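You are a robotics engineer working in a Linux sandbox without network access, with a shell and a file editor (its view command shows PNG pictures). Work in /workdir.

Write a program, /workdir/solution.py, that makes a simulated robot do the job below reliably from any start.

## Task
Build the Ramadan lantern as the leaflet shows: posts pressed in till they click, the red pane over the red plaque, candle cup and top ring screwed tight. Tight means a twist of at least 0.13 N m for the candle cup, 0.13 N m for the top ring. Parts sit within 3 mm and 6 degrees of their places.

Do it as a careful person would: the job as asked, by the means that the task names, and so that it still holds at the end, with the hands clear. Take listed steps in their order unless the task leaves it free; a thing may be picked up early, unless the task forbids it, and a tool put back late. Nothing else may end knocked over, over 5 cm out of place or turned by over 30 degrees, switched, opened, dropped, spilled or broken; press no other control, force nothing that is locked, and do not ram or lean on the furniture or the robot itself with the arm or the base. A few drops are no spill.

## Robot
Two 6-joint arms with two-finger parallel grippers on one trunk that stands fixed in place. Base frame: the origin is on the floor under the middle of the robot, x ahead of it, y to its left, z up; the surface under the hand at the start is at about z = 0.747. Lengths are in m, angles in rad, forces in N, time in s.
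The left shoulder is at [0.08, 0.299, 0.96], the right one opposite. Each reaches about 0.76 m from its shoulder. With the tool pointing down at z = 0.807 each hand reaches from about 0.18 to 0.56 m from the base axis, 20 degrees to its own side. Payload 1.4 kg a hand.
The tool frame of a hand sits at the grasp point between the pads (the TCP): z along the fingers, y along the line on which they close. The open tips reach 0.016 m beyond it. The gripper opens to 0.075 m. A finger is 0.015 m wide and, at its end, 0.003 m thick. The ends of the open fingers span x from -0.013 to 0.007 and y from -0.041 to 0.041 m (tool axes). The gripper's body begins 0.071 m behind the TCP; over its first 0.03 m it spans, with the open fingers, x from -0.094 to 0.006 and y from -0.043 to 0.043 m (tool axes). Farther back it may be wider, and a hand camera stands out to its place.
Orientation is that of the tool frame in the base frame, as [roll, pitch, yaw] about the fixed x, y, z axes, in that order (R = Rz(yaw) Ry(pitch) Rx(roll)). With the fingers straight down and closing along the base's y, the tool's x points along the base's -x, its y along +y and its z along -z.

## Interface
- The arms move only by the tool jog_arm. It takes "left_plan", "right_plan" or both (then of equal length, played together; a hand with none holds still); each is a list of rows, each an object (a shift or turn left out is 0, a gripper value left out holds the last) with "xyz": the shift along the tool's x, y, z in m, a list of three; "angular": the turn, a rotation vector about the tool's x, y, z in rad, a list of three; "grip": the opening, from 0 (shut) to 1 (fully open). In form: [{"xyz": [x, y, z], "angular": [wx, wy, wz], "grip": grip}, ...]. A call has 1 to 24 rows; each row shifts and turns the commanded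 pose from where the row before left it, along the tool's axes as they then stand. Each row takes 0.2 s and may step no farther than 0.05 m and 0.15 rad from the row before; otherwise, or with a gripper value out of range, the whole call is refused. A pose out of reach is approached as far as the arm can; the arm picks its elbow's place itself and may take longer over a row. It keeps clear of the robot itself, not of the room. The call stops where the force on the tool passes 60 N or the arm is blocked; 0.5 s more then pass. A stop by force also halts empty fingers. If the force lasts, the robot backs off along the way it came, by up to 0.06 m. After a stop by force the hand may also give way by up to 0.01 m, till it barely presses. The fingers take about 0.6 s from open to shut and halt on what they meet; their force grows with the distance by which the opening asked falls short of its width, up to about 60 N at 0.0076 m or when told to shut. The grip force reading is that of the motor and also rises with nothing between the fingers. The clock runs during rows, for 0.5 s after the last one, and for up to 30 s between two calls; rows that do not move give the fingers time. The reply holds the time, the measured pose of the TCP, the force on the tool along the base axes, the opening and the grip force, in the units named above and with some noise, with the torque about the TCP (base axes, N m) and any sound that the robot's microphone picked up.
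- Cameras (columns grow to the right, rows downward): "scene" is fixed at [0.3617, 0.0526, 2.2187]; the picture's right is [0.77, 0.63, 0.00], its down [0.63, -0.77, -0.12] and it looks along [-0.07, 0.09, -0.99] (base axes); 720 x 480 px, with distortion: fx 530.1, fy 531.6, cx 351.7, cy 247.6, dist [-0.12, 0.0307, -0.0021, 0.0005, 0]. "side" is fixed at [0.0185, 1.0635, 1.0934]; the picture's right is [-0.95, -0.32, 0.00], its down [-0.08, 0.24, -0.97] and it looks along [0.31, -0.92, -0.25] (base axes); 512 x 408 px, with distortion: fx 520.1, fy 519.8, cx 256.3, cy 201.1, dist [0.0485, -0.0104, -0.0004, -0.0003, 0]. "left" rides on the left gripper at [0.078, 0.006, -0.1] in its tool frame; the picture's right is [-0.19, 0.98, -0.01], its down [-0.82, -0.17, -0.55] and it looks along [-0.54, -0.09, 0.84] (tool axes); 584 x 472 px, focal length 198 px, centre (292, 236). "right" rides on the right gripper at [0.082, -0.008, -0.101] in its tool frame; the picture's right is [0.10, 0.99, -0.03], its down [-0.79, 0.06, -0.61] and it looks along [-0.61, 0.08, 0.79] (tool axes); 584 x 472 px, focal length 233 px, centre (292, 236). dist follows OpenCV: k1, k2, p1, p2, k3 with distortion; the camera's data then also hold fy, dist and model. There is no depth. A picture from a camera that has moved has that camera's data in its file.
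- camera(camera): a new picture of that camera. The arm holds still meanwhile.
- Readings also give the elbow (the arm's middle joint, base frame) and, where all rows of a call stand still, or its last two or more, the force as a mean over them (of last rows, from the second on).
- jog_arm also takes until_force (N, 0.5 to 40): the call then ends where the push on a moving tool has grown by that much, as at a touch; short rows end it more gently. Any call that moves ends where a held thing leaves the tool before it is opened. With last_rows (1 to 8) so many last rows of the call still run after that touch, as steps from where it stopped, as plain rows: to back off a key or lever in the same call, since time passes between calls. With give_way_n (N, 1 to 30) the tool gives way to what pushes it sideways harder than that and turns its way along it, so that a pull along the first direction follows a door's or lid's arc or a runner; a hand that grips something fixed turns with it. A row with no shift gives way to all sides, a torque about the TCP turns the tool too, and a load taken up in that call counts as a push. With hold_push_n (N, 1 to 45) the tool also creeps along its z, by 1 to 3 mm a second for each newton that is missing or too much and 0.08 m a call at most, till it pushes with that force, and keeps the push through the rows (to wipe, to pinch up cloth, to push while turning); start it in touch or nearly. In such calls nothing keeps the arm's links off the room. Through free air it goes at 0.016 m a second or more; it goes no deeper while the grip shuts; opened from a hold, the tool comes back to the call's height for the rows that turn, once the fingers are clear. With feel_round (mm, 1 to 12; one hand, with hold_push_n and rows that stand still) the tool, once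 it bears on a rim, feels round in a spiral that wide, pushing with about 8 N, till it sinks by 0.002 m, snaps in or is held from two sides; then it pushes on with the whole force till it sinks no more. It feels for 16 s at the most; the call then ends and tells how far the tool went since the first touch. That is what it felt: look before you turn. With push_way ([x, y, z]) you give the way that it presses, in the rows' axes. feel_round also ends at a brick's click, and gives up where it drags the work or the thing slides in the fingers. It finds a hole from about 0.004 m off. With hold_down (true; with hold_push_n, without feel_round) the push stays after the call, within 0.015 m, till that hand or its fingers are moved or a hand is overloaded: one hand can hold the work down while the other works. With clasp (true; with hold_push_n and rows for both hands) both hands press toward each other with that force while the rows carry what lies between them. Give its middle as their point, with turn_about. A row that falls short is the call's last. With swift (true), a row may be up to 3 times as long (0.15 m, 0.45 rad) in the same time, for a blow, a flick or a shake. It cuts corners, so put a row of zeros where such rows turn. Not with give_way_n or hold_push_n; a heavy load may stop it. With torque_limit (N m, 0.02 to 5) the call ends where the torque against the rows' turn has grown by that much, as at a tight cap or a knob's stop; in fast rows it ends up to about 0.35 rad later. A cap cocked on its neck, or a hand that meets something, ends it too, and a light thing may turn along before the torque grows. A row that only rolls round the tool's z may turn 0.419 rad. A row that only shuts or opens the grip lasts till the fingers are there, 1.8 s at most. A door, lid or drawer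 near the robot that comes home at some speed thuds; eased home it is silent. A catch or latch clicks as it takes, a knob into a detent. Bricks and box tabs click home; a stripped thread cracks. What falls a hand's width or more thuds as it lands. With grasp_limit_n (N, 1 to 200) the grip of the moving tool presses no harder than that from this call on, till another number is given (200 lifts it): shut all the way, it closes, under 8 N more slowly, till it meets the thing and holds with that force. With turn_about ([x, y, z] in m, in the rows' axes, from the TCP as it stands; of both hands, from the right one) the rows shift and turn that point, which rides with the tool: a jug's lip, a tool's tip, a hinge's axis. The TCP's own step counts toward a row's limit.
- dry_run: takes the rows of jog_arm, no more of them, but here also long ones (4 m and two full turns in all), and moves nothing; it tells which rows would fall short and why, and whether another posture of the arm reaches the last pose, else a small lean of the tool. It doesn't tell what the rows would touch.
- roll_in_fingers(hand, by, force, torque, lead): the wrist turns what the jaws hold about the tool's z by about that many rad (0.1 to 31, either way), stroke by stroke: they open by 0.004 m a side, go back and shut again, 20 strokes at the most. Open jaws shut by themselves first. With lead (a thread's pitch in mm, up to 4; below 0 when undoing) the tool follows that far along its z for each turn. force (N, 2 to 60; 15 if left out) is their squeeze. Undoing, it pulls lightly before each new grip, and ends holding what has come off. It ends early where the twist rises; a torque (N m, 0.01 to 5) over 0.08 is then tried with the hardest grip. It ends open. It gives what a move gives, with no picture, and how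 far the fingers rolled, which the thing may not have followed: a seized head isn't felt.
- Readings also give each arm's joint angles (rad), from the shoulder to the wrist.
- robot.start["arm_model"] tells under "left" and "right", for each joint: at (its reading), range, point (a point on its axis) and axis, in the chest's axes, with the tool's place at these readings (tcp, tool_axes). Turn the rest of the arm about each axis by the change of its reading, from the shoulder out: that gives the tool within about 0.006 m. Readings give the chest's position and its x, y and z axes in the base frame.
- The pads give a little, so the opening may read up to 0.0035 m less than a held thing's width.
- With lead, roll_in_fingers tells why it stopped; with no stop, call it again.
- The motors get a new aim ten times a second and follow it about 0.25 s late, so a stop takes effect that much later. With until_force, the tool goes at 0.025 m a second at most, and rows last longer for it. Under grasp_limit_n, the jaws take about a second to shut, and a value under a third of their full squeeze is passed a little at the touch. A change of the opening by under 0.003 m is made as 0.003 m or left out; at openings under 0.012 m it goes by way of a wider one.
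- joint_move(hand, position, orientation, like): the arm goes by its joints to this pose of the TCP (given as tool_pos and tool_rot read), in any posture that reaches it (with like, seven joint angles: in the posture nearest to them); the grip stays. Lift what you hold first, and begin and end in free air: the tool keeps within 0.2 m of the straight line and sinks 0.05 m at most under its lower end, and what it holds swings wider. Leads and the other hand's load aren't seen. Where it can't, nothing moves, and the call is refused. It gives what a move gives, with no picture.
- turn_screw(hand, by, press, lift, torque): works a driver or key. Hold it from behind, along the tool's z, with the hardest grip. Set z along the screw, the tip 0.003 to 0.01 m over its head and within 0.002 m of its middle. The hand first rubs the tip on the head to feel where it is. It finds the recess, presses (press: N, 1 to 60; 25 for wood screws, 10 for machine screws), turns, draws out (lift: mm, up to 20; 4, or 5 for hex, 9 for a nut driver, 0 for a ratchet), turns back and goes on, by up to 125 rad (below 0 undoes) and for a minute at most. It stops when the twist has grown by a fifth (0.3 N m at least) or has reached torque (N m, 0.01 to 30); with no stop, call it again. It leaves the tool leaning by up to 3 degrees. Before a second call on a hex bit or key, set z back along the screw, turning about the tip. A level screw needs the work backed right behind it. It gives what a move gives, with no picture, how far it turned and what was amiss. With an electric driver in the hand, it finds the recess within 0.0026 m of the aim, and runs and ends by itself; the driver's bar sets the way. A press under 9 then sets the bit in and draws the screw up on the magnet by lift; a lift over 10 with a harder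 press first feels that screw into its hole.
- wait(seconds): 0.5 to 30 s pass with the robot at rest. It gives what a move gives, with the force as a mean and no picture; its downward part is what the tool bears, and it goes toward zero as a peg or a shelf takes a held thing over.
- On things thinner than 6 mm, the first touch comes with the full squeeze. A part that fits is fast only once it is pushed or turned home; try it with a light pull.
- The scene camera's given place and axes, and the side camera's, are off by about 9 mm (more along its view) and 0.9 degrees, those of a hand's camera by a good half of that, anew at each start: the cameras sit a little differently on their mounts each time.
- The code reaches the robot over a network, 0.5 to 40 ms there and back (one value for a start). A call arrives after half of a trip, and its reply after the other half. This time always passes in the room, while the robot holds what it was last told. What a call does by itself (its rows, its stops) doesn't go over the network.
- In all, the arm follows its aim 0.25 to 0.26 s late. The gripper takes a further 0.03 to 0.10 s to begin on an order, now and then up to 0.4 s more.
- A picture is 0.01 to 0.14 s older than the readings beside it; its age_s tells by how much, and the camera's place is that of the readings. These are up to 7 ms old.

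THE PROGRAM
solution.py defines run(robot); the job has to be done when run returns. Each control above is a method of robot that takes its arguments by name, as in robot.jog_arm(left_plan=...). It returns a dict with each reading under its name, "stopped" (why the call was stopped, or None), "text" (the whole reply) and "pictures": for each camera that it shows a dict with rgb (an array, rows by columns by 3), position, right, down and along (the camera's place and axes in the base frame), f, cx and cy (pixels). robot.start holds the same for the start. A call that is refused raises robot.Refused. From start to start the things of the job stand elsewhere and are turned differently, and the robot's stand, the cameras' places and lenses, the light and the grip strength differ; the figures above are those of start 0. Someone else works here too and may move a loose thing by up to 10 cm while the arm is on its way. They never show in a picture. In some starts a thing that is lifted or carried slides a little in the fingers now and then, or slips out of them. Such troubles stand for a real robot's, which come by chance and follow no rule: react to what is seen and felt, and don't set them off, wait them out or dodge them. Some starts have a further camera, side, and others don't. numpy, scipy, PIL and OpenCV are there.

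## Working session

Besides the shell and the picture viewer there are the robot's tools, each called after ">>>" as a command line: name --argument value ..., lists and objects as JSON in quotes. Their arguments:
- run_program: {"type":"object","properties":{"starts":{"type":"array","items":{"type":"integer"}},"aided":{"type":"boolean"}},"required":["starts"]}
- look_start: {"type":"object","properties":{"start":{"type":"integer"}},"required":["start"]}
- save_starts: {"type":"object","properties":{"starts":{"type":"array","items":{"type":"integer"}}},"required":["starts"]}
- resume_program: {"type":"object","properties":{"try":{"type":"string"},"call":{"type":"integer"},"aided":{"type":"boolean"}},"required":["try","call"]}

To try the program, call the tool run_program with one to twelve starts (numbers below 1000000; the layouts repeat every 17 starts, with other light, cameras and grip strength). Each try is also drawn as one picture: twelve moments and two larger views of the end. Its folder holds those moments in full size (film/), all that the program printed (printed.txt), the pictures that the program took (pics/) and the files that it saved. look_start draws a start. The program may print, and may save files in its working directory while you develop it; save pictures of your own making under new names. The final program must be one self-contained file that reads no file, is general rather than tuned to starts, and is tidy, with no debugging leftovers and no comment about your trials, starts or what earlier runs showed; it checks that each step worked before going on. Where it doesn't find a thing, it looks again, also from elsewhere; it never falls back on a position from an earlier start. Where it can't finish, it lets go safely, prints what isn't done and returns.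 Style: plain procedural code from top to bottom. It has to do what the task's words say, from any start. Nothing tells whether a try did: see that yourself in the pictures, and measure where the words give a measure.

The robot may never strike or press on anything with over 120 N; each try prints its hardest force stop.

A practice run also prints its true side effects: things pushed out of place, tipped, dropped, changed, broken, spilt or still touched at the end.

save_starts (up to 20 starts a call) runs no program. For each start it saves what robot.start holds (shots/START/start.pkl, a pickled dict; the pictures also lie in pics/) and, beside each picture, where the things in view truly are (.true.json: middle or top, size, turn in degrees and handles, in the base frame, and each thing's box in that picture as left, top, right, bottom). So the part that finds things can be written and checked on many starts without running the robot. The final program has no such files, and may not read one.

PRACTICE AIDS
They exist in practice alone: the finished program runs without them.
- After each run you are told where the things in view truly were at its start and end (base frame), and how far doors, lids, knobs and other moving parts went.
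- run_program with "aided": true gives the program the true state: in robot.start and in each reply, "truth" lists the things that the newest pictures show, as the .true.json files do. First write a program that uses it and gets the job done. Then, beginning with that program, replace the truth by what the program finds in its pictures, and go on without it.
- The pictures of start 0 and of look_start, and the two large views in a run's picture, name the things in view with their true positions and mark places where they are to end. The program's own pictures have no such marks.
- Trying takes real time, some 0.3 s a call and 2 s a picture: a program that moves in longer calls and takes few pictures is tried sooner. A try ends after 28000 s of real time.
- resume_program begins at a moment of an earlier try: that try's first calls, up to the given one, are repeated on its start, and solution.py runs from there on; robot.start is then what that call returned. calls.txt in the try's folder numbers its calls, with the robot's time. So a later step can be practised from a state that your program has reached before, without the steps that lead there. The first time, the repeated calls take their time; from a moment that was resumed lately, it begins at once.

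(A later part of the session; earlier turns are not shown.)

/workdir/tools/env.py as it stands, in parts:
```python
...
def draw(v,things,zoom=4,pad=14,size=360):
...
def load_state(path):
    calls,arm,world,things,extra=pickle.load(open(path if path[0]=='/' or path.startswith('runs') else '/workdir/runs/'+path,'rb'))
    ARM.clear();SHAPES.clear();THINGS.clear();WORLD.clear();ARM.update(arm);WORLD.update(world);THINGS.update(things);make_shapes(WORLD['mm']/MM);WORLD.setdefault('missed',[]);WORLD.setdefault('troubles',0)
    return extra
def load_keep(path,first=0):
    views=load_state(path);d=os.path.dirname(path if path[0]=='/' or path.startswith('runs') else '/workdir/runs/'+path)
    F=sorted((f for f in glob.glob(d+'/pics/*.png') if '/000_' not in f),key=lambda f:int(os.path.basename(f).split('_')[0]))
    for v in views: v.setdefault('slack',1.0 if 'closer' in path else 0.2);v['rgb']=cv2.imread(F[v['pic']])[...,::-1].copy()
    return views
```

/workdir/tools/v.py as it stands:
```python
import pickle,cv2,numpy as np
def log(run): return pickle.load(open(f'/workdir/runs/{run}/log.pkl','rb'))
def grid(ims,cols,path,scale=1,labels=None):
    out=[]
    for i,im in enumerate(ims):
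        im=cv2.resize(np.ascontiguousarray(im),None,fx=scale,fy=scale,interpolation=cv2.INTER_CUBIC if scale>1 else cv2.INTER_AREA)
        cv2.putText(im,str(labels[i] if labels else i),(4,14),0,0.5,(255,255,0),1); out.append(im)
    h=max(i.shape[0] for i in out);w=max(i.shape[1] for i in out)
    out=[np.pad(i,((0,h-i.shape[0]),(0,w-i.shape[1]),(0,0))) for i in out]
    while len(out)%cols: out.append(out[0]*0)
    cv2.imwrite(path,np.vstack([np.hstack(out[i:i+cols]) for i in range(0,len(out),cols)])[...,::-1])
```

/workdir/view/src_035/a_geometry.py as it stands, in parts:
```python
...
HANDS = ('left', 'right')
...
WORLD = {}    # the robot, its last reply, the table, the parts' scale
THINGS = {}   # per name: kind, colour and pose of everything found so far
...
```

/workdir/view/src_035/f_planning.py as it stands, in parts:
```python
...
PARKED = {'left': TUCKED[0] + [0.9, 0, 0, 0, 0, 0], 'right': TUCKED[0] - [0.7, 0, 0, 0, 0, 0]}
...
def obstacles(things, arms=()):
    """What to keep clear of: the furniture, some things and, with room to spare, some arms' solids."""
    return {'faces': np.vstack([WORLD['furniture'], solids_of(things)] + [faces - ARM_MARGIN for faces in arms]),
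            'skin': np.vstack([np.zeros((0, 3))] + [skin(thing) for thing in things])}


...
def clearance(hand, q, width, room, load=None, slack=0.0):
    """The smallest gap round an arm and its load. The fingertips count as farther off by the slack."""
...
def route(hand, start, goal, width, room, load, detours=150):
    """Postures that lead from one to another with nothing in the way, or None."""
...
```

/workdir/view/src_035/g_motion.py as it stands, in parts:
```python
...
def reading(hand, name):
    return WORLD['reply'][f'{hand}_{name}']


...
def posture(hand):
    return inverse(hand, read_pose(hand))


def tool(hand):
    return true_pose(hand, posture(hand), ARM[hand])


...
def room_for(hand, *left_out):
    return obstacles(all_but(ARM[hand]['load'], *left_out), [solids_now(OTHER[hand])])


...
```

```bash
cd /workdir; python3 tools/lg.py 035 | cut -c1-420
```

```text
===== 035_start39
#88 survey: 135s  
#306 cup: 475s  cl0.99 l15/0.39 pg0.72+0.3 w029 seat1.03 z4.52 strokes right 3.6 0.25 9 strokes 0.48 0.52 lan 0.64/9 held 0.81/0 taps 2 F4
#353 candle: 544s  cl0.91 r0/0.17 pg0.78+0.18 w019 seat0.97 z0.57 lan 0.73/1 held 0.77/0 taps 1 F3
#407 post 3: 618s  cl1.11 l15/0.16 pg0.79+0.3 w014 seat1.12 z0.91 lan 0.73/1 held 0.94/0 taps 1 F5
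#460 post 4: 686s  cl0.98 l35/0.23 pg0.77+0.3 w014 seat1.18 z-0.58 lan 0.67/7 held 0.95/0 taps 1 F4
#511 post 1: 757s  cl1.14 l15/0.19 pg0.80+0.3 w014 seat1.01 z0.01 lan 0.76/0 held 0.83/0 taps 1 F4
#592 post 2: 893s  cl0.85 l15/0.20 pg0.75+0.3 w014 !!Trouble: the post 2 has slid in the jaws. !!Trouble: the post 2 has slid in the jaws. seat1.15 z0.08 lan 0.70/4 held 0.84/0 taps 2 F4
#648 green: 994s  cl1.14 r15/2.61 pg0.81+0.3 w002 seat0.96 z-0.38 !!Trouble: the green doesn't seem to sit right. seat1.09 z-0.34 lan 0.79/0 held 0.96/0 taps 1 F2
#701 blue: 1072s  cl1.17 r25/1.04 pg0.87+0.3 w002 seat1.08 z-0.79 lan 0.76/0 held 0.98/0 taps 1 F3
#750 yellow: 1155s  cl1.11 r15/0.66 pg0.83+0.3 w002 seat1.08 z-0.19 lan 0.81/0 held 0.99/0 taps 1 F2
#795 red: 1220s  cl1.15 r25/1.04 pg0.85+0.3 w002 seat1.00 z1.48 lan 0.74/0 held 0.94/0 taps 1 F5
#834 roof: 1287s  cl1.11 r15/0.14 pg0.85+0.3 w038 seat1.06 z0.94 lan 0.72/3 held 0.88/0 taps 1 F5
#994 end: 1659s 2962s 427s cl1.08 l87/4.73 pg0.76+0.3 w02 !!Trouble: the lantern is not where it was. !!Trouble: the lantern is not where it was. !!Trouble: the lantern is not where it was. !!Trouble: the lantern is not where it was. !!Trouble: the lantern is not where it was. !!Trouble: the lantern is not where it was. !!RuntimeError: the lantern is not where it was !!During handling of the above exception, another 
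===== 035_start42
#88 survey: 132s  
#316 cup: 459s  cl1.08 l15/0.17 pg0.77+0.3 w032 seat0.93 z5.26 strokes left 3.6 0.25 10 strokes 0.46 0.94 lan 0.61/44 held 0.79/0 taps 1 F1
#360 candle: 518s  cl0.84 l35/0.41 pg0.72+0.14 w022 seat0.94 z0.94 lan 0.65/8 held 0.64/0 taps 1 F2
#412 post 1: 597s  cl1.06 l35/0.23 pg0.69+0.26 w016 seat1.03 z0.62 lan 0.60/44 held 0.85/0 taps 1 F7
#467 post 4: 675s  cl1.04 l35/0.24 pg0.58+0.3 w016 seat1.02 z1.46 lan 0.71/3 held 0.79/0 taps 1 F3
#521 post 3: 753s  cl1.10 l15/0.21 pg0.63+0.3 w016 seat1.02 z0.39 lan 0.70/4 held 0.77/0 taps 1 F5
#573 post 2: 823s  cl0.98 l15/0.22 pg0.69+0.3 w016 seat0.72 z-0.21 lan 0.75/0 held 0.70/0 taps 1 F5
#628 blue: 904s  cl1.02 l30/1.52 pg0.73+0.19 w002 seat0.89 z-0.81 lan 0.71/3 held 0.96/0 taps 1 F2
#675 yellow: 977s  cl1.09 l25/0.78 pg0.72+0.21 w002 seat0.94 z-0.63 lan 0.70/4 held 0.92/0 taps 1 F2
#729 green: 1066s  cl0.96 l52/3.29 pg0.73+0.3 w002 seat1.00 z-0.42 lan 0.54/44 held 0.84/0 taps 1 F3
#779 red: 1149s  cl1.03 l35/1.73 pg0.77+0.19 w002 seat0.88 z0.19 lan 0.63/10 held 0.90/0 taps 1 F3
#827 roof: 1229s  cl1.01 l15/0.17 pg0.72+0.3 w042 seat0.87 z0.53 lan 0.59/44 held 0.72/0 taps 1 F2
#1115 ring: 1594s  cl0.92 l68/5.13 pg0.62+0.3 w02 seat1.00 z5.07 strokes left 2.8 0.25 19 strokes 1.08 lan 0.60/44 held 0.82/0 taps 1 F2
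#1118 end: 1604s 2800s 315s !!The lantern is built.
===== 035_start43
#88 survey: 137s  
#292 cup: 442s  cl1.05 l15/0.14 pg0.76+0.3 w03 seat1.02 z4.21 strokes left 3.6 0.25 9 strokes 0.4 0.66 lan 0.67/8 held 0.84/0 taps 1 F2
#341 candle: 508s  cl0.83 l45/0.98 pg0.70+0.11 w021 seat0.80 z0.52 lan 0.77/0 held 0.63/0 taps 1 F12
#402 post 4: 592s  cl1.15 l15/0.18 pg0.76+0.3 w015 seat1.13 z1.02 lan 0.77/0 held 0.86/0 taps 2 F4
#489 post 3: 726s  cl0.94 l25/0.20 pg0.74+0.22 w015 >>{'stopped': 'stopped in row 10 (left hand): the held thing !!Trouble: the post 3 has slipped out. cl0.10 cl1.03 l67/1.32 pg0.81+0.3 w015 seat1.10 z0.62 lan 0.74/1 held 0.92/0 taps 1 F5
#567 post 1: 862s  cl0.62 cl0.28 cl0.86 l15/0.18 pg0.67+0.3 w015 seat1.15 z0. lan 0.73/1 held 0.70/0 taps 1 F2
#709 post 2: 1156s  cl0.77 l79/6.41 pg0.31+0.24 w023 !!Trouble: the post 2 isn't in the jaws. cl0.30 cl0.74 cl0.92 l75/1.58 pg0.67+0.3 w015 !!Trouble: the post 2 has slid in the jaws. pg0.74+0.23 w015 pg0.80+0.3 w015 seat1.06 z0.67 lan 0.75/0 held 0.85/0 taps 1 F3
#841 yellow: 1395s  cl1.1 l65/4.40 pg0.80+0.3 w002 !!Trouble: the yellow sticks. pg0.70+0.3 w002 pg0.79+0.3 w002 seat0.99 z-0.53 lan 0.79/1 held 0.90/0 taps 2 F20
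#892 green: 1470s  cl1.10 l45/2.10 pg0.82+0.3 w002 seat1.12 z-0.78 lan 0.70/4 held 0.99/0 taps 1 F2
#1028 end: 1773s 2846s 349s cl1.16 l74/4.23 pg0.58+0.24 w002 !!Trouble: the blue sticks. pg0.62+0.3 w002 !!Trouble: the blue has slid in the jaws. cl0.23 cl1.16 !!Trouble: no hand can take the blue. cl1.20 !!Trouble: no hand can take the blue. cl1.19 !!Trouble: no hand can take the blue. cl1.17 !!Trouble: no hand can take the blue. !!RuntimeError: no hand can take the blue !!During handling of the above exception, an
===== 035_start46
#88 survey: 136s  
#423 cup: 567s  cl1.11 l52/0.61 pg0.65+0.3 w03 !!Trouble: the cup doesn't go in. seat0.90 z4.17 strokes left 2.0 0.65 12 strokes 0.47 1.09 lan 0.69/4 held 0.78/0 taps 9 F3
#463 candle: 628s  cl0.83 r35/0.46 pg0.64+0.06 w02 seat1.01 z0.9 lan 0.75/0 held 0.75/0 taps 1 F8
#518 post 4: 721s  cl1.12 cl0.92 l15/0.16 pg0.85+0.24 w015 seat1.09 z0.53 lan 0.74/2 held 0.88/0 taps 1 F5
#563 post 2: 790s  cl1.15 l15/0.16 pg0.88+0.3 w015 seat1.11 z0.92 lan 0.74/1 held 0.94/0 taps 1 F4
#625 post 3: 874s  cl1.12 l15/0.18 pg0.85+0.3 w015 seat1.08 z0.52 lan 0.76/0 held 0.90/0 taps 2 F6
#670 post 1: 950s  cl0.88 l15/0.19 pg0.78+0.3 w015 seat0.93 z0.04 lan 0.71/3 held 0.79/0 taps 1 F5
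#729 yellow: 1044s  cl1.00 cl0.98 r45/2.22 pg0.56+0.3 w002 seat0.78 z1.34 lan 0.74/0 held 0.90/0 taps 1 F5
#781 green: 1129s  cl1.10 r35/1.48 pg0.74+0.3 w002 seat0.99 z0.18 !!Trouble: the green doesn't seem to sit right. seat1.03 z-1.72 lan 0.67/6 held 0.92/0 taps 1 F4
#828 blue: 1195s  cl0.90 r25/1.16 pg0.75+0.22 w002 seat1.11 z-0.67 lan 0.72/3 held 0.94/0 taps 1 F2
#882 red: 1280s  cl1.03 cl0.96 r25/0.95 pg0.73+0.18 w002 seat0.89 z-1.08 lan 0.70/4 held 0.94/0 taps 1 F4
#933 roof: 1354s  cl0.97 r25/0.14 pg0.70+0.3 w039 seat0.94 z0.13 lan 0.71/3 held 0.82/0 taps 1 F2
#1198 ring: 1690s  cl1.06 l82/2.16 pg0.70+0.3 w021 seat1.00 z3.9 strokes left 2.6 0.45 16 strokes 0.05 0.15 1.03 lan 0.61/44 held 0.76/0 taps 2 F2
#1201 end: 1696s 2931s 323s !!The lantern is built.
===== 035_start49
#88 survey: 136s  
#271 cup: 415s  cl1.14 l0/0.16 pg0.8+0.3 w031 seat1.07 z4.16 strokes left 3.6 0.25 8 strokes 0.45 0.6 lan 0.68/8 held 0.88/0 taps 1 F0
#314 candle: 484s  cl0.95 r0/0.17 pg0.74+0.14 w021 seat1.02 z1. lan 0.84/0 held 0.80/0 taps 1 F4
#365 post 2: 559s  cl1.16 l25/0.17 pg0.79+0.3 w015 seat1.10 z0.81 lan 0.76/0 held 0.94/0 taps 1 F2
#367 end: 562s 1046s 150s !!Trouble: no free way for the right arm. !!Trouble: no free way for the right arm. !!Trouble: no free way for the right arm. !!Trouble: no free way for the right arm. !!Trouble: no free way for the right arm. !!Trouble: no free way for the right arm. !!RuntimeError: no free way for the right arm !!During handling of the above exception, another exception occurred: !!KeyError: 'too many trou
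===== 035_start54
#88 survey: 134s  
#312 cup: 457s  cl1.12 l15/0.15 pg0.72+0.3 w031 seat1.08 z5.03 strokes left 3.6 0.25 10 strokes 0.49 0.77 lan 0.64/9 held 0.85/0 taps 1 F1
#396 candle: 577s  cl0.85 l52/0.65 pg0.71+0.12 w021 !!Trouble: the candle has slid in the jaws. !!Trouble: the candle has slid in the jaws. seat0.65 z1.19 lan 0.68/6 held 0.52/0 taps 2 F3
#451 post 3: 656s  cl1.16 l15/0.15 pg0.82+0.3 w015 seat1.18 z1.61 lan 0.76/0 held 0.97/0 taps 1 F2
#504 post 1: 725s  cl1.17 l15/0.16 pg0.87+0.3 w015 seat1.14 z0.84 lan 0.72/2 held 0.95/0 taps 1 F7
#557 post 4: 799s  cl0.85 l15/0.19 pg0.67+0.17 w018 seat0.86 z0.16 lan 0.77/0 held 0.80/0 taps 1 F7
#642 end: 985s 1733s 219s cl0.62 l15/0.20 pg0.47+0.27 w016 !!Trouble: the post 2 has slid in the jaws. !!Trouble: the left hand has met something. !!Trouble: the left hand has met something. !!Trouble: the left hand has met something. !!Trouble: the left hand has met something. !!Trouble: the left hand has met something. !!RuntimeError: the left hand has met something !!During handling of the above exception, another
```

```bash
cd /workdir; cat > /tmp/q.py <<'EOF'
exec(open('/workdir/tools/env.py').read())
load_state(sorted(glob.glob('runs/035_start49/state_trouble*'))[0])
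for h in HANDS: print(h,posture(h),tool(h)[:3,3],tool(h)[:3,2],reading(h,'width'))
h='right'
for h in HANDS:
    room=room_for(h);q=posture(h)
    print(h,clearance(h,q,reading(h,'width'),room),clearance(h,PARKED[h],reading(h,'width'),room),clearance(h,q,reading(h,'width'),obstacles(THINGS.values())))
    print([round(1000*clearance(h,x,reading(h,'width'),room)) for x in np.linspace(q,PARKED[h],20)])
    t0=time.time();print(route(h,q,PARKED[h],reading(h,'width'),room,None),time.time()-t0)
EOF
python3 /tmp/q.py; grep -v "lantern\|held\|stroke\|TRUE\|stud\|^  " runs/035_start54/log.txt | sed -n '/== post 1/,$p' | cut -c1-200 | head -70
```

```text
left [-0.97  0.17  1.81  0.74 -0.15  0.35] [ 0.25 -0.02  0.94] [ 0.1  -0.39 -0.91] 0.0393
right [ 1.33 -0.46  2.08  1.27 -0.2   1.  ] [ 0.09 -0.13  1.  ] [ 0.24  0.14 -0.96] 0.075
left 0.015580754359685346 0.04 0.04
[16, 16, 16, 22, 37, 40, 40, 40, 40, 40, 40, 40, 40, 40, 40, 40, 40, 40, 40, 40]
[array([-0.97,  0.17,  1.81,  0.74, -0.15,  0.35]), array([ 0.9, -0.6,  1.7,  1.2,  0. ,  0. ]), array([ 0.9 , -0.1 ,  1.45,  1.3 ,  0.  ,  0.  ])] 0.08376336097717285
right 0.029824666101041952 0.04 0.04
[30, 21, 17, 12, 8, 3, 6, 14, 17, 30, 37, 40, 40, 40, 40, 40, 40, 40, 40, 40]
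None 0.4678175449371338
#504 == post 1: sim 725s real 1301s cpu 162s pics 120
#515 closer post 4 0.858 [ 0.32 -0.39  8.77] [ 0.2  -0.21  4.11]
#515 option 0.195 left 15.0 [ 0.  0. 90.]
#518 pregrasp 0.678 0.179 [3.7  0.17 0.39]
#525 gripped 0.016 F [-0.07 -1.54  1.58] M [0.03, -0.02, -0.11] w 0.018
#531 == overpost 4: sim 773s real 1358s cpu 165s pics 125
#539    at [-0.03 -0.78  5.32]
#545      home [0.88 0.07 0.15] [-0.7, 0.6, -0.7]
#547    tap [-0.09  0.73 -4.94] F [-0.7  0.2  0.8] M [0.0, -0.02, 0.0] w 0.015
#549    seen [ 0.18  0.51 -5.35]
#550    down [0.37 0.   0.98] F [-3.1 -0.4  6.7] M [-0.06, 0.13, -0.02] w 0.015
#551    press 6 F [ 1.2  0.1 12.4] M [-0.06, 0.05, 0.0] w 0.015
#552    >> {'heard': 'snap'}
#552    press 11 F [ 0.   1.2 15.3] M [-0.4, 0.38, -0.01] w 0.015
#557 seated post 4 0.868 [0.47 0.64 0.16] [ 0.34 -0.2  -0.07]
#557 == post 4: sim 799s real 1420s cpu 175s pics 133
#568 closer post 2 0.621 [-1.41 -1.46 -2.46] [-0.31  0.18  8.54]
#568 option 0.205 left 15.0 [ 0.  0. 90.]
#571 pregrasp 0.473 0.277 [ 3.66  0.63 -1.42]
#577 gripped 0.016 F [-0.28  0.19  2.01] M [-0.04, 0.02, 0.02] w 0.016
#583 == overpost 2: sim 846s real 1475s cpu 178s pics 138
Trouble: the post 2 has slid in the jaws.
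#585 == trouble585: sim 846s real 1484s cpu 184s pics 140
#592 == overpost 2: sim 872s real 1526s cpu 186s pics 141
#596      home [-5.09 -3.33  0.7 ] [-0.8, -0.5, 8.2]
#597      home [-5.   -2.06  0.56] [0.1, -0.7, 11.5]
#598      home [-4.48 -2.8   0.35] [-4.9, -1.0, 8.5]
#599      home [-0.29 -0.21  0.24] [0.0, 0.6, 9.9]
#601    at [ 2.14 -3.05 10.96]
#602      home [ 6.19 -0.33  6.12] [-2.1, -2.2, 26.8]
Trouble: the left hand has met something.
#602 == trouble602: sim 890s real 1569s cpu 198s pics 145
#609 == overpost 2: sim 910s real 1601s cpu 200s pics 146
#612      home [-6.7  -2.63  4.79] [-0.4, -0.6, 19.7]
Trouble: the left hand has met something.
#612 == trouble612: sim 914s real 1612s cpu 204s pics 148
#619 == overpost 2: sim 934s real 1642s cpu 205s pics 149
#622      home [-7.74 -2.11  3.82] [-1.1, 0.6, 18.8]
Trouble: the left hand has met something.
#622 == trouble622: sim 941s real 1659s cpu 212s pics 151
#629 == overpost 2: sim 959s real 1689s cpu 213s pics 152
#632      home [-6.56 -2.26  3.64] [-5.0, -1.8, 17.5]
Trouble: the left hand has met something.
#632 == trouble632: sim 963s real 1697s cpu 215s pics 154
#639 == overpost 2: sim 981s real 1725s cpu 216s pics 155
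#642      home [-6.84 -2.41  3.36] [-0.1, -0.9, 15.7]
Trouble: the left hand has met something.
Traceback (most recent call last):
RuntimeError: the left hand has met something

During handling of the above exception, another exception occurred:

Traceback (most recent call last):
KeyError: 'too many troubles'

#642 == end: sim 985s real 1733s cpu 219s pics 157
```

```bash
cd /workdir; ls runs/035_start54/keep_05* ; cat > /tmp/q2.py <<'EOF'
exec(open('/workdir/tools/env.py').read())
ims=[]
for f in sorted(glob.glob('runs/035_start54/keep_05*closerpost*')+glob.glob('runs/035_start54/keep_05*pregrasp*')):
    views=load_keep(f)
    if 'closer' in f: n='post '+f[-5]
    ims+=[draw(v,[THINGS[n]],size=380,pad=40) for v in views]
grid(ims,4,'view/a.png')
EOF
python3 /tmp/q2.py
```

```text
runs/035_start54/keep_0504_seatedpost1.pkl
runs/035_start54/keep_0515_closerpost4.pkl
runs/035_start54/keep_0518_pregrasp.pkl
runs/035_start54/keep_0533_measure.pkl
runs/035_start54/keep_0539_measure.pkl
runs/035_start54/keep_0549_measure.pkl
runs/035_start54/keep_0557_seatedpost4.pkl
runs/035_start54/keep_0568_closerpost2.pkl
runs/035_start54/keep_0571_pregrasp.pkl
runs/035_start54/keep_0585_measure.pkl
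runs/035_start54/keep_0594_measure.pkl
```

View /workdir/view/a.png

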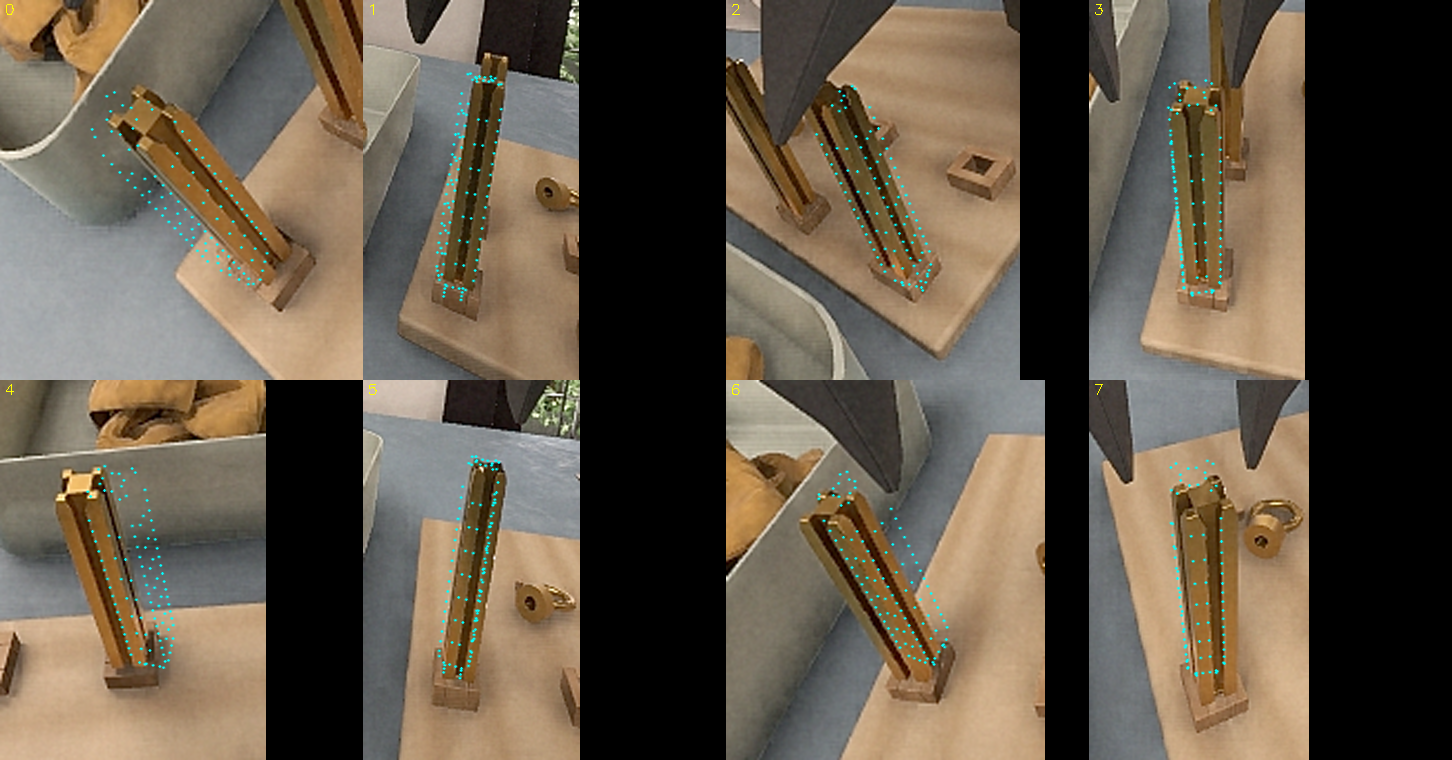

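```bash
cd /workdir; grep "held" runs/035_start54/log.txt | tail -8; grep "held" runs/035_start39/log.txt | sed -n 18,26p;  cat > /tmp/q2.py <<'EOF'
exec(open('/workdir/tools/env.py').read())
ims=[]
for f in ['035_start54/keep_0585_measure.pkl','035_start54/keep_0611_measure.pkl']+[f[5:] for f in sorted(glob.glob('runs/035_start39/keep_*nolantern*'))[:1]+sorted(glob.glob('runs/035_start39/keep_*closerpost2*'))]:
    views=load_keep(f)
    L=[THINGS['post 2']] if 'nol' not in f else WORLD['built']
    ims+=[draw(v,L,size=380,pad=40) for v in views]
grid(ims,4,'view/a.png')
EOF
python3 /tmp/q2.py; grep -A12 "== roof" runs/035_start39/log.txt | cut -c1-200
```

```text
#549    held 0 0.8 [-0.1  -0.1  -0.44] [-0.07  0.18 -0.46]
#585    held 0 0.754 [-11.05   0.65  16.16] [-1.47  2.08 -3.29]
#594    held 0 0.777 [ 1.84 -0.1  -4.64] [-0.06 -0.66 -0.11]
#601    held 0 0.771 [4.49 1.08 4.98] [ 0.15 -0.79  0.26]
#611    held 0 0.79 [-4.97 -2.18  0.32] [-1.03  2.58  1.45]
#621    held 0 0.816 [-5.57  0.86 -1.24] [ 0.21  1.33 -0.9 ]
#631    held 0 0.756 [-1.97  0.25  0.08] [ 0.15 -0.89  0.61]
#641    held 0 0.768 [-0.23  0.65 -0.76] [ 0.1  -0.07  0.05]
#539    held 0 0.946 [-1.29  0.73 -0.26] [ 0.11 -0.18  1.88]
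#543    held 0 0.865 [ 0.53 -0.18 -0.19] [-0.13 -0.31 -0.22]
#553    held 0 0.836 [  0.31   0.14 -34.07] [ 0.14 -0.33  0.46]
#560    held 0 0.922 [-1.37 -0.26 34.29] [-0.24  0.42 -0.73]
#568    held 0 0.966 [-0.03 -0.11 -0.34] [-0.05  0.36  0.27]
#575    held 0 0.937 [-0.01  0.29 -0.36] [ 0.02 -0.06 -0.29]
#581    held 0 0.937 [ 0.05 -0.34  0.38] [ 0.03 -0.02 -0.01]
#620    held 0 0.965 [ 0.39 -0.55 -1.41] [-0.06 -0.24  0.77]
#625    held 0 0.986 [-0.33  0.24 -0.11] [0.09 0.07 0.16]
#834 == roof: sim 1287s real 2202s cpu 305s pics 215
#843 closer ring 1.082 [ 0.74  0.36 -0.68] [1.33 4.86 1.24]
#843 option 4.739 left 87.496 [0.48 2.07 6.09]
#847 pregrasp 0.761 0.3 [-3.14  0.94  0.02]
#852 gripped 0.021 F [-0.54  0.08  2.43] M [0.06, 0.0, -0.01] w 0.02
#858 == overring: sim 1335s real 2259s cpu 311s pics 220
#860    lantern right 0 0.755 [ 1.17 -1.93  1.87] [-0.63 -0.15 -0.51]
#860    lantern left 44 0.367 [-0.57  0.87  1.38] [-0.48 -0.42 -8.56]
Trouble: the lantern is not where it was.
#860 == trouble860: sim 1335s real 2264s cpu 315s pics 222
#874 found lantern 0.832 [1.12 3.84 0.56]
#874 plaque [0. 0. 0. 0.]
#878 == overring: sim 1388s real 2359s cpu 327s pics 229
```

View /workdir/view/a.png

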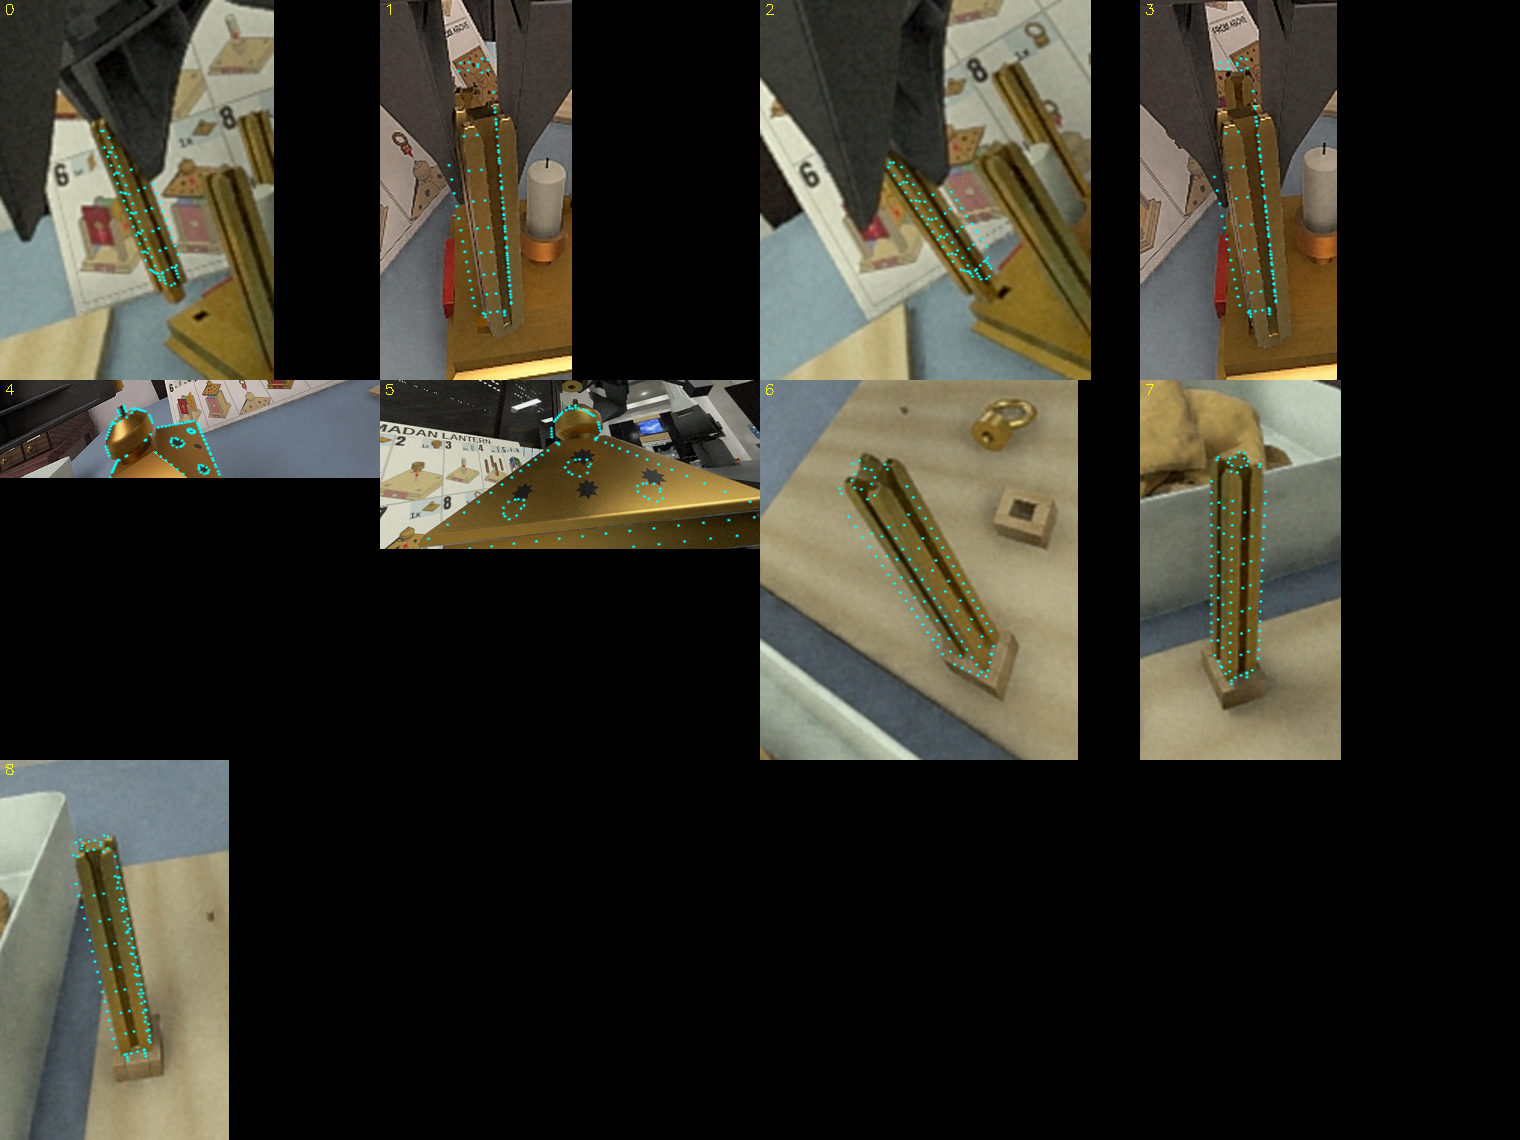

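```bash
cd /workdir; grep -v "lantern\|stroke\|TRUE\|stud\|^  \|home\|try\|press" runs/035_start43/log.txt | sed -n '/== post 4/,$p' | sed 's/  */ /g; s/ M \[.*\] w/ w/; s/real.*//' | cut -c1-130 | head -175
```

```text
#402 == post 4: sim 592s 
#413 closer post 3 0.947 [-0.79 -0.21 0.38] [-0.17 -0.56 72.47]
#413 option 0.209 left 25.0 [ 0. 0. 90.]
#416 pregrasp 0.744 0.227 [ 0.1 2.83 -1.05]
#423 gripped 0.016 F [ 0.58 -1.93 0.64] w 0.015
#426 >> {'stopped': 'stopped in row 10 (left hand): the held thing left the tool; the commanded pose is now the measured one', 'he
Trouble: the post 3 has slipped out.
#426 == trouble426: sim 632s 
#433 closer post 3 0.105 [-0.93 -1.23 -1.86] [ 0.05 0.5 -0.88]
#452 closer post 3 1.031 [ 0.53 -0.65 -1.15] [ 0.18 -1.85 -0.24]
#452 option 1.328 left 67.0 [ 0. 1.85 90.78]
#456 pregrasp 0.814 0.3 [ 0.39 -0.09 -0.13]
#461 gripped 0.016 F [-0.26 -0.13 0.8 ] w 0.015
#468 == overpost 3: sim 707s 
#470 held 0 0.933 [-0.34 1.75 0.09] [0.46 0.43 1.46]
#476 held 0 0.947 [ 0.12 0.31 -1.57] [ 0.61 -0.01 -0.06]
#476 at [-0.93 0.85 4.29]
#479 tap [-0.38 -0.32 -5.1 ] F [ 1.1 -0.6 -0.8] w 0.015
#481 held 0 0.915 [-0.08 0.54 1.59] [-0.35 0.11 -0.09]
#481 seen [-0.07 -0.47 -4.03]
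#482 down [ 0.69 -1.51 1.48] F [-2.7 -4.2 4.9] w 0.015
#484 >> {'heard': 'snap'}
#489 seated post 3 1.103 [-0.09 0. 0.62] [0.44 0.2 0.09]
#489 == post 3: sim 726s 
#499 closer post 1 0.629 [-1.03 0.61 -1.19] [-0.05 -0.11 -4.52]
#499 gone post 2
#505 closer post 2 0.282 [0.27 0.71 0.32] [ 0.5 0.74 -10.42]
#525 closer post 2 0.86 [-5.86 -3.71 1.98] [-1.66 2.27 1.22]
#525 option 0.188 left 15.0 [ 0. 0. 90.]
#528 pregrasp 0.671 0.3 [-0.23 -3.45 1.18]
#536 gripped 0.016 F [-0.39 0.13 0.76] w 0.015
#542 == overpost 1: sim 833s 
#544 held 0 0.699 [-0.17 -1.46 2.32] [-0.9 0.3 -1.59]
#549 held 0 0.921 [ 0.93 -5.62 -2.47] [ 0.57 -0.5 3.94]
#549 at [ 1.37 -5.21 2.16]
#557 tap [ 1.1 0.09 -3.69] F [ 0.9 0.7 -0.2] w 0.015
#559 held 0 0.945 [-0.4 -0.04 0.09] [ 0.27 -0.03 -0.07]
#559 seen [-0.04 -0.37 -3.39]
#560 down [ 0.27 -0.25 1.29] F [0.1 1.3 1.7] w 0.015
#562 >> {'heard': 'snap'}
#567 seated post 1 1.152 [ 0.06 -0.39 0. ] [-0.15 0.03 0. ]
#567 == post 1: sim 862s 
#579 closer post 2 0.775 [ 6.06 6.32 -5.06] [-2.03 -1.17 1.27]
#579 option 6.414 left 79.104 [ 0. 2.82 35.54]
#582 pregrasp 0.311 0.248 [ 0.31 -3.39 -0.45]
#586 gripped 0.016 F [-1.05 -1.28 1.5 ] w 0.023
Trouble: the post 2 isn't in the jaws.
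#586 == trouble586: sim 905s 
#595 closer post 2 0.304 [ 2.19 1. -0.8 ] [-5.61 -4.33 1.2 ]
#613 closer post 2 0.745 [ 5.03 4.14 -0.32] [-1.51 -0.88 -0.3 ]
#613 gone ring
#620 closer ring 0.925 [-1.76 0.66 0.25] [ 1.38 -5.56 14.07]
#620 option 1.581 left 75.0 [ 0. 1.94 90.52]
#623 pregrasp 0.675 0.3 [-1.03 -2.85 0.81]
#629 gripped 0.016 F [ 0.64 1.22 -0.11] w 0.015
#635 == overpost 2: sim 1004s 
#637 held 0 0.851 [ 0.03 15.14 -8.45] [ 8.25 0.04 -2.83]
Trouble: the post 2 has slid in the jaws.
#637 == trouble637: sim 1004s 
#638 handover left [-0. -1.72 66.25] [ 0. 0.77 -0.64]
#648 held 0 0.947 [ 1.48 0. -2.23] [-0.08 0.1 2.88]
#652 pregrasp 0.745 0.234 [ 0.24 -0.66 -1.05]
#658 gripped 0.016 F [-4.07 -2.25 0.38] w 0.015
#662 handover right [ 0. 3.07 91.86] [-0. -0.82 -0.57]
#671 held 0 0.94 [-1.52 2.09 -0.49] [ 1.45 -0.4 -1.35]
#676 pregrasp 0.808 0.3 [-3.49 -1.41 1.32]
#681 gripped 0.016 F [-2. 1.56 1.33] w 0.015
#689 == overpost 2: sim 1136s 
#691 held 0 0.944 [-0.1 0.24 -1.31] [-1.08 0.19 0.91]
#697 held 0 0.928 [-0.09 -0.29 -0.33] [-0.19 -0.01 0.54]
#697 at [-0.13 0.55 4.81]
#699 tap [ 0.18 1.15 -4.38] F [ 0.1 0.4 -0.8] w 0.015
#701 held 0 0.932 [-0.12 -0.38 -0.27] [-0.11 0.22 0.31]
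#701 seen [-0.33 -0.43 -4.26]
#702 down [-0.11 -0.76 1.8 ] F [-0.1 0.4 3.4] w 0.015
#704 >> {'heard': 'snap'}
#709 seated post 2 1.067 [-0.37 -0.17 0.67] [-0.27 0.03 -0.34]
#709 == post 2: sim 1156s 
#721 closer yellow 1.1 [ 2.8 -3.13 -0.62] [ 0.04 -0.11 0.37]
#721 option 4.403 left 65.019 [29.67 -0. 89. ]
#725 pregrasp 0.807 0.3 [-0.79 1.52 -0.62]
#731 gripped 0.003 F [2.59 0.01 1.05] w 0.002
#738 == overyellow: sim 1213s 
#740 held 0 0.938 [1.29 0.1 0.05] [ 0.14 -0.41 0.13]
#746 held 0 0.897 [-0.08 -0.23 0.36] [-0.08 -0.14 0.06]
#746 at [ 0.09 -0.39 5.03]
#754 tap [-0.6 -1.19 -4.6 ] F [-0.6 -1. 0.2] w 0.002
#756 held 0 0.913 [-0.38 0.54 -0.25] [ 0.09 -0.12 -0.01]
#756 seen [-0.56 -0.1 -4.5 ]
#757 down [-0.42 -0.06 97.12] F [ 1.7 -1.6 0.5] w 0.002
#758 down [-0.88 -0. 84.22] F [-1. -0.8 1.6] w 0.002
#759 down [ 0.72 0.94 57.72] F [1.4 0.1 0.6] w 0.002
#760 down [ 0.55 0.85 26.87] F [0.2 0.4 0.8] w 0.002
#761 down [-13.75 -0.2 21.49] F [-4.1 -7.6 19.6] w 0.002
Trouble: the yellow sticks.
#761 == trouble761: sim 1239s 
#762 handover left [-22.34 0. 88.73] [ 0.82 -0. -0.57]
#774 held 0 0.906 [10.25 -2.57 -3.97] [-0.01 -4.32 0.2 ]
#778 pregrasp 0.705 0.3 [-0.92 2.41 -0.38]
#785 gripped 0.003 F [1.44 0.06 0.74] w 0.002
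#788 handover right [ 0. -0. 99.7] [-0.75 0. -0.66]
#796 held 0 0.948 [-3.33 0.98 1.33] [ 0.02 -0.22 -0.05]
#799 pregrasp 0.79 0.3 [-0.42 0.05 -0.69]
#806 gripped 0.003 F [-2.68 1.16 -0.05] w 0.002
#815 == overyellow: sim 1367s 
#817 held 0 0.9 [2.18 0.44 0.96] [0.19 0.26 0.14]
#822 held 0 0.935 [ 0.47 -0.3 -0.33] [-0.01 -0.24 0.09]
#822 at [-0.23 -0.95 4.73]
#830 tap [-0.36 -1.48 -3.75] F [ 0.5 -1.1 0.9] w 0.002
#832 held 0 0.925 [-0.04 0.24 -0.17] [ 0.03 0. -0.06]
#832 seen [ 0.07 -0.44 -4.1 ]
#833 down [-1.26 -0.56 96.19] F [-3.2 -0.5 -3.7] w 0.002
#834 down [ 0.02 0.34 85.11] F [ 0.1 0.7 -0.3] w 0.002
#835 down [-0.29 0.04 58.83] F [-0.7 0. 0.2] w 0.002
#836 down [-0.09 0.62 26.78] F [ 2.1 -1. 0.9] w 0.002
#837 down [-0.16 1.04 1.75] F [0.7 0.2 1. ] w 0.002
#841 seated yellow 0.997 [ 0.15 0.35 -0.53] [ 0.02 -0.16 0.13]
#841 == yellow: sim 1395s 
#850 closer green 1.106 [-0.87 -0.14 0.1 ] [-0.06 -0. -0.28]
#850 option 2.109 left 45.0 [ 0. 0. 100.]
#853 pregrasp 0.827 0.3 [ 0.85 -2.29 -1.11]
#862 gripped 0.003 F [-4.95 0.89 0.43] w 0.002
#868 == overgreen: sim 1442s 
#870 held 0 0.987 [2.5 0.03 1.47] [ 0.16 -0.14 0.04]
#877 held 0 1.006 [-0.14 0.06 -0.13] [ 0.02 0.06 -0.06]
#877 at [-0.57 -0.5 5.14]
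#881 tap [ 0.47 0.69 -4.45] F [1.8 1.6 0. ] w 0.002
#883 held 0 1.03 [-0.22 -0.1 -0.12] [-0.08 -0.09 0.03]
#883 seen [ 0.31 0.63 -4.35]
#884 down [ 0.54 0.01 96.43] F [ 0.2 -0.1 0.4] w 0.002
#885 down [-0.04 0.68 84.09] F [1.7 1.7 0.5] w 0.002
#886 down [ 0.61 -0. 59.1 ] F [ 0.1 -1.2 -0.2] w 0.002
#887 down [-0.07 -0.57 27.19] F [-0.3 0.1 0.3] w 0.002
#888 down [ 0.19 0.55 -0.06] F [-2.3 -2.1 -0.4] w 0.002
#892 seated green 1.124 [ 0.49 0.27 -0.78] [-0.26 -0.31 0.24]
#892 == green: sim 1470s 
#901 closer blue 1.16 [-1.28 0.72 -0.9 ] [-0.17 -0.81 0.5 ]
#901 option 4.23 left 73.989 [29.43 -0. 89. ]
#904 pregrasp 0.588 0.246 [ 0.59 -0.33 -0.08]
#915 gripped 0.003 F [-0.98 -0.13 0.11] w 0.002
#921 == overblue: sim 1522s 
#923 held 0 0.914 [ 1.52 0.42 -3.56] [ 0.25 -1.28 -0.17]
#927 held 0 1.012 [ 1.16 -0.26 0.35] [ 0.1 -0.2 0.07]
#927 at [-0.24 -0.35 4.63]
#933 tap [ 0.14 1.07 -4.43] F [ 1.2 1.2 -0.5] w 0.002
#935 held 0 1.046 [ 0.31 -0.09 0.58] [-0.11 -0.22 0.09]
#935 seen [ 0.65 0.28 -3.99]
#936 down [ 0.26 0.46 96.88] F [-0.4 0.2 0.7] w 0.002
#937 down [-0.43 0.54 85.45] F [-0.2 0.7 -0.5] w 0.002
#938 down [ 0.07 0.39 58.64] F [-0.4 0.8 0.1] w 0.002
#939 down [ 0.24 -0.22 27.42] F [-0.2 0. 1.4] w 0.002
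#940 down [-11.45 -0.81 22.41] F [-8.4 3.9 18.3] w 0.002
Trouble: the blue sticks.
#940 == trouble940: sim 1556s 
#941 handover left [-22.34 0. 88.73] [ 0.82 -0. -0.57]
#951 held 0 0.918 [ 6.75 -0.02 -2.99] [ 0.05 -3.1 0.07]
#955 pregrasp 0.62 0.3 [-0.6 4.97 1.08]
#961 gripped 0.003 F [-1.58 -1.61 1.32] w 0.002
#964 handover right [-0. -0. 99.7] [-0.71 0. -0.71]
#972 held 0 0.932 [-12.72 0.75 0.93] [ 0.04 3.02 -0.41]
Trouble: the blue has slid in the jaws.
#972 == trouble972: sim 1645s 
#973 putdown [0.36 0.22 0.84] [-0.29 0.8 -0.53]
#990 closer blue 0.23 [ 3.11 -3.86 12. ] [-0.02 0.37 0.35]
#1009 closer blue 1.168 [101.96 33.44 -0.98] [ -0.71 -0.67 179.9 ]
Trouble: no hand can take the blue.
#1009 == trouble1009: sim 1729s 
#1015 closer blue 1.202 [-102.11 -33.91 0.19] [ 0.53 0.31 -179.89]
Trouble: no hand can take the blue.
#1015 == trouble1015: sim 1742s 
#1021 closer blue 1.192 [102.09 34.39 0.54] [ -1.17 -0.1 179.97]
Trouble: no hand can take the blue.
#1021 == trouble1021: sim 1755s 
#1028 closer blue 1.17 [-101.85 -33.84 -0.54] [ 0.93 0.34 -179.87]
Trouble: no hand can take the blue.
```

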